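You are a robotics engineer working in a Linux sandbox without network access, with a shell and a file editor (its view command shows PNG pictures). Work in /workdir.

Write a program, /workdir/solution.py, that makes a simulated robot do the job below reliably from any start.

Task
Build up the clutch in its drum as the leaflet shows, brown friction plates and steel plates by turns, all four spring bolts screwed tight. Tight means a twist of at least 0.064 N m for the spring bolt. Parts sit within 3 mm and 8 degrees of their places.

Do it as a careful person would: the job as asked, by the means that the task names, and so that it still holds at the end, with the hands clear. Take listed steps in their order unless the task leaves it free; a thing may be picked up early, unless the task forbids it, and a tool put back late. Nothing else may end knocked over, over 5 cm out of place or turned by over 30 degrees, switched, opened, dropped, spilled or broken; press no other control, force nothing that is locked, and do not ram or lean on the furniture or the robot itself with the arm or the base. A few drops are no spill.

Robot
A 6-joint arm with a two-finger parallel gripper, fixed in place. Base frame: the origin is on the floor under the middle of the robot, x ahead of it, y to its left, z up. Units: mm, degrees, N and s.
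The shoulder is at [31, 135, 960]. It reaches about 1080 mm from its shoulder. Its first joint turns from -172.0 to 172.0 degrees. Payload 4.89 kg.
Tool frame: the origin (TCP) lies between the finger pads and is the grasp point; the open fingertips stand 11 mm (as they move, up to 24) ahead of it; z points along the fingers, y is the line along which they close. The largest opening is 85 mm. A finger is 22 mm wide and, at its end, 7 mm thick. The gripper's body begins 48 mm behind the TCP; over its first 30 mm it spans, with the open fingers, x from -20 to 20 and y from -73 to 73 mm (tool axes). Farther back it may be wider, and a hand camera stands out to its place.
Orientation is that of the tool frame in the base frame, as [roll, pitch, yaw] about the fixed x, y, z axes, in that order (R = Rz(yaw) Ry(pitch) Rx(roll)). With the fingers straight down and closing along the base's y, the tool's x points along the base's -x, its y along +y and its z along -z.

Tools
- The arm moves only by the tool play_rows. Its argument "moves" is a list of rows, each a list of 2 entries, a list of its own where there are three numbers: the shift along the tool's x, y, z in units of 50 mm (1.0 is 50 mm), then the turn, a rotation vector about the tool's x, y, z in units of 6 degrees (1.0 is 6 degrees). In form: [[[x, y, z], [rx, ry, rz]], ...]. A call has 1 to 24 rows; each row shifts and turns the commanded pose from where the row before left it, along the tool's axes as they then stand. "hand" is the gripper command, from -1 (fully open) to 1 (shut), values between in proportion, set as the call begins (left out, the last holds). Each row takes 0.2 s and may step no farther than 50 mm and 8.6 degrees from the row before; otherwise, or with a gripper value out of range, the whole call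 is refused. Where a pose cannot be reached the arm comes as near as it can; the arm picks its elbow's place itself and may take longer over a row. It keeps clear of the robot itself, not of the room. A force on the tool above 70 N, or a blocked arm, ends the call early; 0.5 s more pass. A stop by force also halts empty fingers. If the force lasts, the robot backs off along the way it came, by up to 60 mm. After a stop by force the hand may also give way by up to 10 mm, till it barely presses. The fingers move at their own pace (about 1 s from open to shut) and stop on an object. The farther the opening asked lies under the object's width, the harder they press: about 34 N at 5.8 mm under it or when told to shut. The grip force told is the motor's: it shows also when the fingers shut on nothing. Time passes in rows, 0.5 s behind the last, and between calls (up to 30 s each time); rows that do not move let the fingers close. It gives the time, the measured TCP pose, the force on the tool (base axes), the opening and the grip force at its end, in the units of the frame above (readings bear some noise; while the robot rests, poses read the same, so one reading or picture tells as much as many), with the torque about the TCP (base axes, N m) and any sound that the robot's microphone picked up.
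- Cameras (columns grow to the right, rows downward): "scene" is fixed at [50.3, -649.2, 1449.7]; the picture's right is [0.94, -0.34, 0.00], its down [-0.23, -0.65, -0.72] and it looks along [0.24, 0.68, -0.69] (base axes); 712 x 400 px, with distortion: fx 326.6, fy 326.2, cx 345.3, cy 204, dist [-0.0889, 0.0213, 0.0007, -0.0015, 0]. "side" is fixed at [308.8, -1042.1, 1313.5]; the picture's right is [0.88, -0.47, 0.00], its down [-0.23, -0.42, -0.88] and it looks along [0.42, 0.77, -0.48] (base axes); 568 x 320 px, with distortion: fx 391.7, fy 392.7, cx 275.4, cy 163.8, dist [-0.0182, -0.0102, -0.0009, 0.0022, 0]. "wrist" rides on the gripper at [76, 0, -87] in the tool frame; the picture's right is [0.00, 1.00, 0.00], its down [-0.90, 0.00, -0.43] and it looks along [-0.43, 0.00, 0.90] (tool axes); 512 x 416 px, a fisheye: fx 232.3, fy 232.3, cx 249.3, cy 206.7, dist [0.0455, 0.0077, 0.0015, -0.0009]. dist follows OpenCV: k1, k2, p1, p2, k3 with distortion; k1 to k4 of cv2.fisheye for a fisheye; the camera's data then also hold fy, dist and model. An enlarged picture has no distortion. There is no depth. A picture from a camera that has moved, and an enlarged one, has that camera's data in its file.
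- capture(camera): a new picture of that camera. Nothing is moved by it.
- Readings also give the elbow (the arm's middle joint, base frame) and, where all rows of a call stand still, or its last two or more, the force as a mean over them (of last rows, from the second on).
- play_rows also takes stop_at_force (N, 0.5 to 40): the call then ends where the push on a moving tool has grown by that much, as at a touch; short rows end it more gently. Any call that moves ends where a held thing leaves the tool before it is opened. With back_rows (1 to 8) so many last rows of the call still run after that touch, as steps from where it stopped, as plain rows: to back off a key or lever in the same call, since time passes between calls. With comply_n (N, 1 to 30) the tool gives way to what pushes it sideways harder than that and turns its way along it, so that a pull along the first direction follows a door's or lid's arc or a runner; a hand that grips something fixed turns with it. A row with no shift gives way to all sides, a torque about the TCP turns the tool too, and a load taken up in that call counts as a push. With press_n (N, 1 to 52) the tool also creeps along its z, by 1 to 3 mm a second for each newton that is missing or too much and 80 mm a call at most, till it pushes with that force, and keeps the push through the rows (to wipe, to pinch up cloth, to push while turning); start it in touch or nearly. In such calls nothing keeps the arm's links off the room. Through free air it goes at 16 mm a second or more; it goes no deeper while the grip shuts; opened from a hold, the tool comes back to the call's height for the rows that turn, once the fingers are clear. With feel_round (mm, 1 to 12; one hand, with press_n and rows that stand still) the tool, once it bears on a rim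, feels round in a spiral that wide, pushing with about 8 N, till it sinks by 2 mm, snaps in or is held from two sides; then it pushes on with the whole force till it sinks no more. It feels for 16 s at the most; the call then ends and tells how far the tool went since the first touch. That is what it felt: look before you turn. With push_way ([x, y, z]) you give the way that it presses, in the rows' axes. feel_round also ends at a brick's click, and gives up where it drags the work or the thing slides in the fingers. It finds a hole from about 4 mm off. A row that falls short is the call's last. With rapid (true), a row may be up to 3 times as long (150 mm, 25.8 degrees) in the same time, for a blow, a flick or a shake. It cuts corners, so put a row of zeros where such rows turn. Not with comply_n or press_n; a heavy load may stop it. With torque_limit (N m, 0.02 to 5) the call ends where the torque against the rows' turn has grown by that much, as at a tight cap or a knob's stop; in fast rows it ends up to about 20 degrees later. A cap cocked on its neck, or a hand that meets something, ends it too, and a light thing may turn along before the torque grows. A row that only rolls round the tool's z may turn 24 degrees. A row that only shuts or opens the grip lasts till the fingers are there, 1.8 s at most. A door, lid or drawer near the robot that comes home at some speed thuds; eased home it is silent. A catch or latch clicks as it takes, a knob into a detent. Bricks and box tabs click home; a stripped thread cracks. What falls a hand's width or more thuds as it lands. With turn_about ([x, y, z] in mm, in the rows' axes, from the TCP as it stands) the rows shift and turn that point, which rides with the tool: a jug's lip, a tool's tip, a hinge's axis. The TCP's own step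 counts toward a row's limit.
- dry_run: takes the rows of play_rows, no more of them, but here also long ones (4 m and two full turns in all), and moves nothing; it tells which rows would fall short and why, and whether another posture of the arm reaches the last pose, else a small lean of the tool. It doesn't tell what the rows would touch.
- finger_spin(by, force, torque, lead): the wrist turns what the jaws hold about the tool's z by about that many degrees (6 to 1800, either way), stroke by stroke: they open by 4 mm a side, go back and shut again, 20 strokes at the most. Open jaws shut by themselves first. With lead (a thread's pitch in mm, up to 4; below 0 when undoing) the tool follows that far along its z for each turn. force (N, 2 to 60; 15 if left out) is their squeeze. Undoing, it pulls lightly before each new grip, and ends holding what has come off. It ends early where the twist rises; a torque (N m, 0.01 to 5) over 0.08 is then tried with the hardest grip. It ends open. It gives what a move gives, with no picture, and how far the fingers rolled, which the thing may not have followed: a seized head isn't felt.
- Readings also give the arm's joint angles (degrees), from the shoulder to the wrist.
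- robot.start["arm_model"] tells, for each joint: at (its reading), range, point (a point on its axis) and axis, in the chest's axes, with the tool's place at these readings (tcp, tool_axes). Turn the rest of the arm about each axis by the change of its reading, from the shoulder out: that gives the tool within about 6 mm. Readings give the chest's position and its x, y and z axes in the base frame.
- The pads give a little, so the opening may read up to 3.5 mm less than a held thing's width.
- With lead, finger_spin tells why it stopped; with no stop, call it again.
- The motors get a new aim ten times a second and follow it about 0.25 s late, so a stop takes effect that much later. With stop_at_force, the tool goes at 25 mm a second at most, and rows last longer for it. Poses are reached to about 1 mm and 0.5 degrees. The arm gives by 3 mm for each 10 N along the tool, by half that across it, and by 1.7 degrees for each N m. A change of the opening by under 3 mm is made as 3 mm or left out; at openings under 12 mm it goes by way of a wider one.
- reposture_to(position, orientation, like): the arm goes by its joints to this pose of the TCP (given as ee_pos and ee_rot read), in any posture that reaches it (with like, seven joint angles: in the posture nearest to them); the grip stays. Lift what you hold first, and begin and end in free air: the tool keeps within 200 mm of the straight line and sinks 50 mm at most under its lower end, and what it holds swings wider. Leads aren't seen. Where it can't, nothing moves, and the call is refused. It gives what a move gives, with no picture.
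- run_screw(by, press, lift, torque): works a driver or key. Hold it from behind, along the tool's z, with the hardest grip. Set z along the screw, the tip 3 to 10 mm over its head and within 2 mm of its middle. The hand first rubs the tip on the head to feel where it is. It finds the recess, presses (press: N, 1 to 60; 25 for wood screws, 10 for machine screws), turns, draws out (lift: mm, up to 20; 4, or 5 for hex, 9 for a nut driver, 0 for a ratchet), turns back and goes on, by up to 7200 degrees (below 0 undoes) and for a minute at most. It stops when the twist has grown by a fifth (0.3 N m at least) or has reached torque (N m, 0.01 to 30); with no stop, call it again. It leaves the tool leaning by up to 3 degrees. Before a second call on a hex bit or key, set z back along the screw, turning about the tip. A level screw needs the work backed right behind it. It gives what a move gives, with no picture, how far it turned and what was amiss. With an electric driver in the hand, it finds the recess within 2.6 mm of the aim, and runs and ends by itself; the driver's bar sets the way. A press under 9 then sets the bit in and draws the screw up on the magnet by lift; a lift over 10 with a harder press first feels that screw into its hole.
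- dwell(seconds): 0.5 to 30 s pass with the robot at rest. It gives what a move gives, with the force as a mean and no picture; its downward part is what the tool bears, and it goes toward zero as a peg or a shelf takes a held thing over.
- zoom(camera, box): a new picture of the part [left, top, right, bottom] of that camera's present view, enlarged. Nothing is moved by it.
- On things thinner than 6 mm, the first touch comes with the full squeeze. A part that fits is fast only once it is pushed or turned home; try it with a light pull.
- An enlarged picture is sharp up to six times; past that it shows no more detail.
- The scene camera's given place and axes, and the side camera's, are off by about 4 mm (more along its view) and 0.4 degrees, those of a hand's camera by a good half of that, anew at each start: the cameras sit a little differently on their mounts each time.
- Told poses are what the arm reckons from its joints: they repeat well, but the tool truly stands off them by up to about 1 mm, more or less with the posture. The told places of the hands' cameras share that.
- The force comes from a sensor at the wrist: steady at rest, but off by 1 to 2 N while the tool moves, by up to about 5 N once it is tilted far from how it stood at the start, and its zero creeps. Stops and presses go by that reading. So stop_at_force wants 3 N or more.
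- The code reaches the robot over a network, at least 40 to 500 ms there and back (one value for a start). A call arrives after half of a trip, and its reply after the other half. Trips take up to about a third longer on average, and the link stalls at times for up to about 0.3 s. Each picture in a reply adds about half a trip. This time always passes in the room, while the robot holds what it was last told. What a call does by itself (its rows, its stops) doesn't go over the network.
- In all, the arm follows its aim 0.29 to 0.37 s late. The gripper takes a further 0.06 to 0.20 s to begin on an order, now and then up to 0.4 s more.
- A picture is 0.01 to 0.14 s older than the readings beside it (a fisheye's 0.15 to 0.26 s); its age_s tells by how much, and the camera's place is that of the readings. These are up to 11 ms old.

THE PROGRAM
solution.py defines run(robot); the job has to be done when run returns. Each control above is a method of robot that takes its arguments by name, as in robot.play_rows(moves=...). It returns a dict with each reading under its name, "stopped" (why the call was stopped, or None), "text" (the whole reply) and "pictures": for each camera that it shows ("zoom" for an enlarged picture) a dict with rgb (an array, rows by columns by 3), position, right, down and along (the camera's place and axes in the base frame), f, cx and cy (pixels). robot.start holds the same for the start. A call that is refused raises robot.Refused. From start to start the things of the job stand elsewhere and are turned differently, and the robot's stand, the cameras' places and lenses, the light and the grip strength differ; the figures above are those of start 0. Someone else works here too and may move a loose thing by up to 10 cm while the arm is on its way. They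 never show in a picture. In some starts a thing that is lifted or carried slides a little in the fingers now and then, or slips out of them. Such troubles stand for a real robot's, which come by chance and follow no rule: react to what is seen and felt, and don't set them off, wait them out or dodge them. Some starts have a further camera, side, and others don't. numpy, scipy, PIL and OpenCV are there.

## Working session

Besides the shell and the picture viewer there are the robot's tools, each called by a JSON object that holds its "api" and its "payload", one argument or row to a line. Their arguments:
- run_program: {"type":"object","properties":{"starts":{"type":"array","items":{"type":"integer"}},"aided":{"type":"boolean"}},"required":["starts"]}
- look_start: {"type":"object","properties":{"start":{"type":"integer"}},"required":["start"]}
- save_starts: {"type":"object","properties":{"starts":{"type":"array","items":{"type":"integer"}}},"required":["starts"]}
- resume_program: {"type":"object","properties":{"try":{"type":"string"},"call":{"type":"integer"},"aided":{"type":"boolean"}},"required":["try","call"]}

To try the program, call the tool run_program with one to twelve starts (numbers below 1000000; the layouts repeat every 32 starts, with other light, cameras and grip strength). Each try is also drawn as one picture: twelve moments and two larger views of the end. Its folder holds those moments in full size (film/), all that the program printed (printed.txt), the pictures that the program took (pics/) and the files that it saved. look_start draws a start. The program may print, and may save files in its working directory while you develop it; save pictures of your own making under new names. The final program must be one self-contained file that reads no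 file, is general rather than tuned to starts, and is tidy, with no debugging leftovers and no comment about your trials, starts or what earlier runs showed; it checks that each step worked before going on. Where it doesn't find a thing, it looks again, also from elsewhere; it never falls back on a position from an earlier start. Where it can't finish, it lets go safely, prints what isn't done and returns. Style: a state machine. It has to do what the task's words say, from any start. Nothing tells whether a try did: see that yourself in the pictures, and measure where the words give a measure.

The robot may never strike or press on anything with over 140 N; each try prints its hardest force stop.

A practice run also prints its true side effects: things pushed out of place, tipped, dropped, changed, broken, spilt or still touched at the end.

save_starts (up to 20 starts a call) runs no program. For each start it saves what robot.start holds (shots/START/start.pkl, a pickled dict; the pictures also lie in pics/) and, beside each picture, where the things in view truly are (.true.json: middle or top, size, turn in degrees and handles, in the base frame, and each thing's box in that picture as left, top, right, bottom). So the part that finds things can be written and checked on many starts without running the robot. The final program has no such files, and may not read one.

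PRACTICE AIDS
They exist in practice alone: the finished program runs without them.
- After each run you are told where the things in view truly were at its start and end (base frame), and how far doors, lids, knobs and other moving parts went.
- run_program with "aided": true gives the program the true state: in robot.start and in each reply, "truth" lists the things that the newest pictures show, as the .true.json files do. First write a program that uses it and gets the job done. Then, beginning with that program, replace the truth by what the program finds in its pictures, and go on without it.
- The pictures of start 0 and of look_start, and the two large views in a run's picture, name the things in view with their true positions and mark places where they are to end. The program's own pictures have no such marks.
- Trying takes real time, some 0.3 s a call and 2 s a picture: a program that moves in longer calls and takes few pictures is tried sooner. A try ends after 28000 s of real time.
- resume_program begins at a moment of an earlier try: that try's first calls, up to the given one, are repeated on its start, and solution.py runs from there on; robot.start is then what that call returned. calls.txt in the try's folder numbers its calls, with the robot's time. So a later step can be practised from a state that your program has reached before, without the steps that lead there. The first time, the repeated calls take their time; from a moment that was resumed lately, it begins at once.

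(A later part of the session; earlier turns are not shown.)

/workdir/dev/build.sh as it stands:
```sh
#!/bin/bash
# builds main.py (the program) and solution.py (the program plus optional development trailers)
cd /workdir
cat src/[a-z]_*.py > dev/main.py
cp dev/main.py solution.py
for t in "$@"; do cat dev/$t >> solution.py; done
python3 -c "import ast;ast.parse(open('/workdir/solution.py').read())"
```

```bash
cd /workdir; sed -n 340,680p src/g_job.py; cat dev/t_dev.py dev/t_quick.py
```

```text
        if not parts and self.step not in self.clues and self.step in (FRICTION, STEEL):
            blocking = [thing for thing in bench.loose if thing.shape is PRESSURE and thing not in self.shifted]
        yield free, False, 0.8
        yield blocking, True, 0.8
        yield free, True, 0.8
        yield [thing for part in free for thing in bench.near(part.middle, 45, part)
               if thing in bench.loose and self.plan(part, True, 0.8, thing)[1]], True, 0.8
        yield parts, False, -1.5
        yield parts + blocking, True, -1.5

    def plan(self, part, aside, least, *gone):
        """The best grip on a part, with its cost, if some things were gone; a spring may be taken by either end."""
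        surroundings, plans = Surroundings(self.arm, self.bench, part.middle, part, *gone), []
        for part.pose in [part.pose] + [part.pose @ Pose(UP * SPRING_LENGTH, turn([180, 0, 0]))] * (part.shape is SPRING):
            plans.append((*plan_grip(self.arm, surroundings, part, not aside, least, self.tried), part.pose))
        cost, grip, part.pose = min(plans, key=lambda plan: plan[0])
        return cost, grip

    def measure_loose(self, views):
        """Measures the chosen part anew; if it isn't there, it is struck off."""
        bench, part, shape = self.bench, self.part, self.part.shape
        others = bench.in_front(part.middle, part)
        spread = [2, 2, 2, 6, 6, 8] if shape in (SPRING, BOLT) else [2, 2, 2, 2, 2, 3]
        pose = part.pose
        for _ in range(4):
            guess = pose
            pose, share = fit(shape, guess, views, spread, 3.0, others)
            if np.linalg.norm(pose(shape.middle) - guess(shape.middle)) < 1.5 and between(pose.axis, guess.axis) < 3:
                break
        log('locate', Thing(shape, pose), pose(shape.middle) - part.middle, share)
        if share < FOUND[shape] + 0.15:
            pose, share = max((pose, share), identify(shape, part.middle, views, resting_turns(shape), 9, 8, others), key=lambda found: found[1])
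            log('again', Thing(shape, pose), share)
        if share < FOUND[shape]:
            bench.loose.remove(part)
            bench.not_there.append(part)
            return False
        part.pose = at_rest(shape, pose)
        return True

    def locate(self):
        """Measures the chosen part from close by, the last time from where the hand sets out for it."""
        bench, part = self.bench, self.part
        tool, covered = part.pose @ self.grip.tool, bench.lying_on(part)
        poses, yaw = [self.arm.drawn_in(tool.shifted(-70 * tool.axis))], self.yaw_of(tool)
        if part.shape in (SPRING, BOLT):
            poses.insert(0, self.pointing_at(part.middle, 90, yaw - np.copysign(100, yaw)))
        self.arm.set_hand(max(self.grip.entry, 60))
        if not self.measure_loose([self.view_from(pose, part.middle, part.shape.radius + 14) for pose in poses]):
            return self.lose_sight_of(part.middle)
        _, self.grip = self.plan(part, self.aside, -1.5)
        if not self.grip or (bench.lying_on(part) and not covered):
            return self.choose
        return self.grasp

    def drag(self):
        """Draws a part that can't be gripped where it lies into the open, with the shut fingers on its top."""
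        arm, part = self.arm, self.part
        arm.set_hand(60)
        poses = [self.pointing_at(part.middle, 90, yaw) for yaw in (-50, 50)]
        if not self.measure_loose([self.view_from(pose, part.middle, part.shape.radius + 14) for pose in poses]):
            return self.lose_sight_of(part.middle)
        if self.plan(part, True, -1.5)[1]:
            return self.choose
        skin = part.pose(part.shape.skin)
        top = skin[skin[:, 2] > skin[:, 2].max() - 1]
        touch = top[np.linalg.norm(top - top.mean(0), axis=1).argmin()]
        tools = [self.pointing_at(touch, tip_lead(0), yaw) for yaw in range(-150, 151, 30)]
        plan = plan_drag(Surroundings(arm, self.bench, part.middle, part), part, tools, self.tried)
        log('drag', plan)
        if not plan:
            raise GiveUp(f'there is no room to grip the {part.shape.name}')
        tool, shift = plan
        self.tried.append(level(part.middle, bearing(shift)))
        arm.set_hand(0)
        self.travel(tool.raised(30))
        if arm.feel_to(tool.raised(-5), UP * 13, 4):
            log('on top', arm.pose.p - tool.p, arm.force)
            pressed = Pose(at_height(tool.p, arm.pose.p[2] - 1.5), tool.R)
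            arm.move(pressed, pressed.shifted(shift), step=5, stop_at_force=20)
            log('dragged', arm.pose.p - tool.p, arm.force, arm.reading['stopped'])
        arm.move(arm.aim.raised(30), step=10)
        self.bench.loose.remove(part)
        return self.lose_sight_of(part.middle + shift)

    def grasp(self):
        arm, part, grip = self.arm, self.part, self.grip
        tool = part.pose @ grip.tool
        log('grasp', 'lean', between(-tool.axis, UP), 'entry', grip.entry, 'cost', grip.cost, 'flush' * grip.flush)
        self.tried.append(tool)
        arm.set_hand(grip.entry)
        way_in = arm.drawn_in(tool.shifted(-70 * tool.axis))
        if np.linalg.norm(arm.aim.p - way_in.p) > 12 or np.linalg.norm(arm.aim.R - way_in.R) > 0.3:
            self.travel(way_in)
        # Inside a ring the fingers' sloping backs limit the depth, so they are sent a little too deep.
        goal = tool.raised(3.5 if grip.flush else -1.5 * grip.inside)
        stopped = arm.move(way_in, tool.shifted(-36 * tool.axis), settle=True) or arm.feel_to(goal, -18 * tool.axis, 5)
        short = (tool.p - arm.pose.p) @ tool.axis
        log('down', stopped, short, arm.pose.p - tool.p)
        if stopped and short > 2.0 + 3.5 * grip.flush:
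            arm.move(way_in)
            return self.choose
        if grip.flush:
            arm.move(tool.raised(-4), step=1, stop_at_force=3)
            arm.move(arm.aim.raised(-2.5 if grip.inside else -1.0))
            log('flush', arm.pose.p - tool.p, turn_vector(arm.pose.R @ tool.R.T) @ tool.R, arm.force, np.array(arm.reading['ft_torque']) * 10)
        arm.set_hand(grip.hold)
        log('gripped', arm.opening, arm.reading['grasp_force'])
        if not grip.inside and not arm.pinches(grip.width):
            arm.set_hand(grip.entry)
            arm.move(way_in)
            return self.choose
        self.in_hand = grip.centred(arm.pose.inv @ part.pose)
        self.bench.loose.remove(part)
        if part.shape is HUB and part.pose.p[2] < self.bench.top + 3:
            self.bare_top.append(at_height(part.pose.p, self.bench.top))
        arm.move(arm.aim.raised(22), step=8)
        return self.dropped if arm.lost_load else self.put_aside if self.aside else self.carry

    def dropped(self):
        """The part has left the hand: just now if the hand felt it go, else anywhere since it was taken."""
        arm, source = self.arm, self.part.middle
        log('dropped', arm.reading['stopped'], arm.pose)
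        here = (arm.pose @ self.in_hand)(self.part.shape.middle)
        places = [here] if arm.lost_load or apart(here, source) < 60 else [source, (source + here) / 2, here]
        self.in_hand = None
        arm.rest()
        arm.set_hand(self.grip.release)
        arm.move(arm.drawn_in(arm.aim.raised(40)))
        return self.lose_sight_of(*places)

    def measure_held(self, view, others=()):
        """Measures the part in the hand, where it may have slid; tells whether it is there."""
        shape, slender = self.part.shape, self.part.shape in (SPRING, BOLT)
        guess, axes = view.tool @ self.in_hand, view.tool.R
        spread = {SPRING: [0.7, 0.4, 0.7, 0.5, 2, 0.5], BOLT: [0.7, 0.4, 0.7, 0.2, 0.2 if self.part.pose.tilt < 1 else 2, 4]}.get(shape, [2, 1, 2, 2, 3, 3])
        pose, share = fit(shape, guess, [view], spread, 1.5 if slender else 3.0, others, axes)
        log('held', shape, (pose(shape.middle) - guess(shape.middle)) @ axes, turn_vector(pose.R @ guess.R.T) @ axes, share)
        least = FOUND[shape] - 0.1 * slender
        if share < least + 0.05:
            shifts = grid(9, 1.5).reshape(-1, 3) @ axes[:, [0, 2, 1]].T
            places = guess(shape.middle) + shifts[np.hypot(*shifts[:, :2].T) < (2.2 if slender else np.inf)]
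            turns = [turn(angle * axes[:, 1]) @ guess.R for angle in range(-24, 25, 4)]
            slid, better = best_fit(shape, turns, places, [view], 1.5, spread, others, axes)
            log('slid', (slid(shape.middle) - guess(shape.middle)) @ axes, turn_vector(slid.R @ guess.R.T) @ axes, better)
            if better > (0.85 if shape is SPRING else max(least, share + 0.12)):
                pose, share = slid, better
        if share > least - 0.1 * slender:
            self.in_hand = view.tool.inv @ pose
        return share > least if self.grip.inside else self.arm.pinches(self.grip.width)

    def put_aside(self):
        arm, part = self.arm, self.part
        plans = []
        for cost, p in sorted(self.places_aside(part), key=lambda place: place[0])[:5]:
            extra, seat = plan_release(arm, Surroundings(arm, self.bench, p), self.grip, self.in_hand, self.seats_aside(p))
            plans.append((cost + extra, seat))
        cost, seat = min(plans, key=lambda plan: plan[0], default=(np.inf, None))
        log('aside', cost, seat)
        tool = (seat or part.pose) @ self.in_hand.inv
        if not self.travel(arm.drawn_in(tool.raised(35))):
            return self.dropped
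        if self.grip.inside and not self.measure_held(self.camera.look((arm.pose @ self.in_hand).p, part.shape.radius + 14)):
            return self.dropped
        if arm.move(tool.raised(14)) or not arm.move(tool.raised(-2.5), step=3, stop_at_force=4):
            arm.rest()
        part.pose = arm.pose @ self.in_hand
        self.let_go()
        self.bench.loose.append(part)
        self.shifted.append(part)
        return self.choose

    def let_go(self):
        arm = self.arm
        arm.set_hand(self.grip.release)
        self.in_hand = None
        arm.move(arm.drawn_in(arm.aim.shifted(-30 * arm.aim.axis)), step=10)

    # -- states: fitting it

    def carry(self):
        """Brings the part over its place in the clutch."""
        surroundings = Surroundings(self.arm, self.bench, self.bench.drum.middle)
        cost, self.seat = plan_release(self.arm, surroundings, self.grip, self.in_hand, self.seats())
        log('carry', cost, self.seat and self.seat.p)
        if not self.seat:
            return self.put_aside
        highest = max(thing.heights.max() for thing in self.clutch)
        over = Pose(at_height(self.seat.p, highest + (16 if self.part.shape in (SPRING, BOLT) else 10)), self.seat.R)
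        return self.align if self.travel(over @ self.in_hand.inv) else self.dropped

    def align(self):
        """Measures the held part and its place in one picture, so that the arm's own errors drop out."""
        arm, bench, shape = self.arm, self.bench, self.part.shape
        before = arm.pose @ self.in_hand
        on_post = shape in (SPRING, BOLT)
        view = self.camera.look(before.p, 34) if on_post else self.camera.look(before.p - UP * 15, 78)
        if not self.measure_held(view, self.clutch):
            return self.dropped
        held = Thing(shape, view.tool @ self.in_hand)
        if np.linalg.norm(held.middle - before(shape.middle)) > 4 or between(held.pose.axis, before.axis) > 6:
            self.count_try(f'the {shape.name} does not stay put in the hand')
            return self.carry
        if on_post:
            guess = level(at_height(self.seat.p, bench.fitted[1].pose.p[2] + POST_TOP))
            pose, share = fit(POST, guess, [view], [1.5, 1.5, 0.1, 0.1, 0.1, 0.1], 2.0, [held])
        else:
            guess = bench.drum.pose
            pose, share = fit(DRUM, guess, [view], [1, 1, 0.3, 0.1, 0.1, 0.2], 1.5, bench.fitted + [held])
        log('place', pose.p - guess.p, share)
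        seat = min((seat for _, seat in self.seats()), key=lambda seat: np.linalg.norm(seat.R - self.seat.R) + abs(seat.p[2] - self.seat.p[2]) / 100)
        self.seat = seat.shifted((pose.p - guess.p) * [1, 1, 0] * (share > 0.4))
        return self.insert

    def insert(self):
        """Lowers the part, feeling for the way in if it meets a rim; lets go only once it has entered."""
        arm, shape = self.arm, self.part.shape
        goal, over = self.seat @ self.in_hand.inv, arm.aim

        def short():
            return arm.pose.p[2] - goal.p[2]
        beyond = {HUB: 1.0, PRESSURE: 1.0, BOLT: 4.0}.get(shape, 0.0)
        stopped = arm.feel_to(goal.raised(-beyond), UP * (over.p[2] - goal.p[2] + beyond - 6), 8)
        log('insert', stopped, short(), arm.pose.p - goal.p, arm.force)
        on_rim = short()
        if on_rim > 1.8 and not arm.lost_load:
            arm.reading = self.robot.play_rows(moves=[STILL] * 2, press_n=8, feel_round=2.5, push_way=(arm.aim.R.T @ -UP).tolist())
            arm.rest()
            log('felt', arm.pose.p - goal.p, arm.force)
            if 1.0 < short() < on_rim - 2:
                arm.move(Pose(at_height(arm.aim.p, goal.p[2]), arm.aim.R), step=2, stop_at_force=10)
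                log('felt on', arm.pose.p - goal.p, arm.force)
        entered = abs(short()) < 2.7 if shape is BOLT else short() < (2.5 if shape in (FRICTION, STEEL) else 12)
        if not entered and not arm.lost_load and self.tries < MANY:
            self.tries += 1
            arm.move(Pose(at_height(arm.aim.p, over.p[2]), arm.aim.R), step=10)
            return self.carry
        self.let_go()
        return self.verify

    def is_seated(self, pose, final):
        """Whether a part that is seen at a pose lies as it should."""
        shape = self.part.shape
        across, over, tilt = {WASHER: (2.5, 0.65, 5), SPRING: (2.6, 2.5, 8), BOLT: (3.0, 3.0, 12)}.get(shape, (2.8, 1.5, 2))
        if self.tries > SEVERAL:
            over, tilt = max(over, 2.5), max(tilt, 6)
        off = pose(shape.middle) - final(shape.middle)
        return np.hypot(*off[:2]) < across and -3 < off[2] < over and pose.tilt < tilt

    def verify(self):
        """Checks that the part lies where it belongs."""
        part, shape = self.part, self.part.shape
        final = self.final_pose(shape)
        expected = Pose(final.p + UP * BOLT_REST * (shape is BOLT), self.seat.R)
        views = self.look_into_drum(final.p[2], 52 if shape in (SPRING, BOLT) else 72)
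        if shape is BOLT:
            pose, share = identify(BOLT, expected(BOLT.middle), views, UPRIGHT, 3, 5, self.clutch)
        else:
            pose, share = fit(shape, expected, views, [1.5, 1.5, 2, 2, 2, 3], 2.0, self.clutch)
        log('verify', shape, pose(shape.middle) - expected(shape.middle), pose.tilt, wrap(pose.yaw - expected.yaw), share)
        if share < FOUND[shape] or not self.is_seated(pose, expected):
            other, better = identify(shape, expected(shape.middle) + UP * 20, views, resting_turns(shape), 12, 22, self.clutch)
            log('verify wide', other(shape.middle) - expected(shape.middle), other.tilt, wrap(other.yaw - expected.yaw), better)
            if better > share + 0.05 and other(shape.middle)[2] > expected(shape.middle)[2] - 3:
                pose, share = other, better
        part.pose = pose
        if share < FOUND[shape] - 0.1:
            return self.lose_sight_of(final.p)
        if self.is_seated(pose, expected):
            return self.screw if shape is BOLT else self.accept(level(final.p, pose.yaw), views)
        if shape in (WASHER, FRICTION, STEEL) and apart(pose.p, final.p) < 8 and pose.tilt < 15:
            return self.settle
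        self.bench.loose.append(part)
        return self.choose

    def settle(self):
        """Rubs a ring that has caught on a rim to its place, with the fingertips on its face."""
        arm, part = self.arm, self.part
        self.count_try(f'the {part.shape.name} does not go home')
        opening, final = 22 if part.shape is WASHER else FULL_OPENING, self.final_pose(part.shape)
        twist = wrap(final.yaw - part.pose.yaw, part.shape.period)
        yaw = self.bench.drum.pose.yaw
        touch = Pose(part.pose.p + UP * (part.shape.height + tip_lead(opening)), hand_down(yaw - twist))
        arm.set_hand(opening)
        self.travel(touch.raised(35))
        height = part.pose.p[2] - final.p[2]
        arm.feel_to(touch.raised(-3 - height), UP * (12 + height), 4)
        centre = at_height(final.p, arm.pose.p[2] - 1.0)
        log('settle', arm.pose.p - touch.p, arm.force)
        arm.move(*[Pose(centre + 0.08 * i * heading(50 * i), hand_down(yaw + 2 * np.sin(i / 3))) for i in range(22)], Pose(centre, hand_down(yaw)))
        log('settled', arm.pose.p - touch.p, arm.force)
        arm.move(arm.aim.raised(35), step=10)
        return self.verify

    def screw(self):
        """Turns the bolt in by its head until the twist rises."""
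        arm, bolt = self.arm, self.part
        post = self.final_pose(BOLT)
        yaw = arm.outward(post.p) + wrap(bolt.pose.yaw + 30 - arm.outward(post.p), 60)
        tool = Pose(at_height(post.p, bolt.pose.p[2] + FLANGE_TOP + 1.8 + tip_lead(HEAD_WIDTH)), hand_down(yaw))
        arm.set_hand(HEAD_WIDTH + 9)
        self.travel(tool.raised(25))
        stopped = arm.feel_to(tool, UP * 12, 5)
        log('on head', stopped, arm.pose.p - tool.p)
        for _ in range(4):
            arm.reading = self.robot.finger_spin(by=1200, force=20, torque=TIGHT, lead=THREAD_PITCH)
            log('spin', arm.reading['stopped'], arm.reading['fingers rolled'], arm.pose.p - tool.p)
            if arm.reading['stopped']:
                break
        self.tight = 'torque asked for' in (arm.reading['stopped'] or '')
        arm.rest()
        arm.move(arm.aim.raised(25), step=10)
        return self.inspect

    def inspect(self):
        """A bolt is tight when the twist has risen and its flange is down on the post."""
        post = self.final_pose(BOLT)
        views = self.look_into_drum(post(BOLT.middle)[2], 52)
        pose, share = identify(BOLT, post(BOLT.middle) + UP * 3, views, UPRIGHT, 3, 8, self.clutch)
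        log('screwed', pose(BOLT.middle) - post(BOLT.middle), pose.tilt, share)
        seen = share > FOUND[BOLT] - 0.1
        down = pose(BOLT.middle)[2] - post(BOLT.middle)[2] < SCREWED_DOWN * (2 if self.tries > SEVERAL else 1)
        if seen and down and self.tight:
            return self.accept(level(post.p, pose.yaw), views)
        self.count_try('a bolt does not get tight')
        self.part.pose = pose
        return self.screw if seen and apart(pose(BOLT.middle), post.p) < 3 else self.verify

    def finish(self):
        self.travel(self.pointing_at(self.bench.drum.pose([-150, 0, 0]), 300))
        print('The clutch is built up and its four bolts are tight.')


def run(robot):
    job = Job(robot)
    job.work(job.find_drum)


# ======== development trailer ========
import os, pickle, time, sys, io, base64, traceback

def _fmt(x):
    if isinstance(x, Thing): return f'<{x.shape.name.split()[0]} {_fmt(x.middle)} y{x.pose.yaw:.0f} t{x.pose.tilt:.1f}>'
    if isinstance(x, Pose): return f'P{_fmt(x.p)}{_fmt(turn_vector(x.R))}'
    if isinstance(x, np.ndarray): return '[' + ' '.join(f'{v:.1f}' for v in x.ravel()) + ']'
    if isinstance(x, (float, np.floating)): return f'{x:.2f}'
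    if isinstance(x, (list, tuple)): return '(' + ', '.join(_fmt(v) for v in x) + ')'
    if isinstance(x, Shape): return x.name.split()[0]
    x = str(x)
    return 'PUSH' if 'as much as was asked' in x else 'TWIST' if 'twist at the wrist rose' in x else x

_LOG = {'f': None, 'r': None, 'e': None, 'depth': 0}

def log(*items):
    r = _LOG['r']
    print(f'#{r.n} t{r.t:.0f}' if r else '', *[_fmt(i) for i in items], file=_LOG['f'], flush=True)

class Recorder:
    def __init__(s, robot):
        s.robot, s.start, s.Refused, s.n, s.t = robot, robot.start, robot.Refused, 0, 0
        s.f = open('record.pkl', 'wb'); pickle.dump(s.pack(robot.start), s.f)
    @staticmethod
    def pack(r):
        r = dict(r)
        if r.get('pictures'):
            r['pictures'] = {k: {**v, 'rgb': cv2.imencode('.png', v['rgb'])[1]} for k, v in r['pictures'].items()}
        return r
    def __getattr__(s, name):
        def call(**kw):
            s.n += 1
            try: r = getattr(s.robot, name)(**kw)
            except s.Refused as e:
                pickle.dump((name, kw, str(e)), s.f); s.f.flush(); raise
            s.t = r.get('time_s', s.t)
            pickle.dump((name, kw, s.pack(r)), s.f); s.f.flush()
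            if r.get('stopped') and not {'stop_at_force', 'torque', 'feel_round'} & set(kw): log('STOPPED', r['stopped'][:110])
            if r.get('heard'): log('SOUND', r['heard'])
            return r
        return call

_G = globals()

def freeze(x):
    names = {id(v): k for k, v in _G.items() if isinstance(v, Shape) or (isinstance(v, type) and v.__module__ == _G['__name__'])}
    class P(pickle.Pickler):
        def persistent_id(s, o):
            if o is _LOG['r'] and o is not None: return 'robot'
            if isinstance(o, View): return ('view', o.n, o.opening, o.centre.tolist())
            if isinstance(o, Shape) and o.name == 'hand': return 'CAMERA_HOUSING'
            return names.get(id(o))
    f = io.BytesIO(); P(f).dump(x); return f.getvalue()

def thaw(b, robot=None, view=None):
    class U(pickle.Unpickler):
        def persistent_load(s, k): return robot if k == 'robot' else (view and view(*k[1:])) if isinstance(k, tuple) else _G[k]
    return U(io.BytesIO(b)).load()

def _event(kind, name, x):
    if _LOG['e']:
        pickle.dump((kind, name, _LOG['r'].n, freeze(x)), _LOG['e']); _LOG['e'].flush()

_look = Camera.look
def _looked(self, *a):
    v = _look(self, *a); v.n = self.arm.robot.n; v.opening = self.arm.opening; return v
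Camera.look = _looked

def _traced(f):
    def g(*a, **k):
        _LOG['depth'] += 1
        try: out = f(*a, **k)
        finally: _LOG['depth'] -= 1
        if not _LOG['depth']: _event(f.__name__, sys._getframe(1).f_code.co_name, (a, k, out))
        return out
    return g
fit, identify = _traced(fit), _traced(identify)

def _state(f):
    def g(self):
        _event('state', f.__name__, self)
        return f(self)
    g.__name__ = f.__name__
    return g
for _n in ("find_drum survey choose locate search drag grasp dropped put_aside carry align insert verify screw finish settle inspect").split():
    if hasattr(Job, _n): setattr(Job, _n, _state(getattr(Job, _n)))

_run = run
_RESUME = None

def run(robot):
    _LOG['f'] = open('log.txt', 'w'); _LOG['r'] = Recorder(robot); _LOG['e'] = open('events.pkl', 'wb')
    try:
        if _RESUME:
            _, state, frozen = min(_RESUME, key=lambda r: abs(r[0] - robot.start.get('time_s', 0)))
            job = thaw(base64.b64decode(frozen), _LOG['r'])
            job.arm.__dict__.setdefault('most_roll', 171); job.bench.__dict__.setdefault('not_there', [])
            job.tries = 0; job.work(getattr(job, state))
        else:
            _run(_LOG['r'])
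    except Exception:
        log(traceback.format_exc()[-700:]); print(traceback.format_exc()[-150:])
    log('cpu', time.process_time())

SCREWED_DOWN = 9
_ga = Recorder.__getattr__
def _short(s, name):
    call = _ga(s, name)
    if name != 'finger_spin': return call
    def spin(**kw):
        r = dict(call(**{**kw, 'by': 100})); r['stopped'] = 'the twist at the wrist rose to the torque asked for'; return r
    return spin
Recorder.__getattr__ = _short
```

```bash
cd /workdir; dev/build.sh t_dev.py; wc -l solution.py; df -h /workdir | tail -1
```

```text
2081 solution.py
/dev/vda        252G  8.9G   73G  11% /
```

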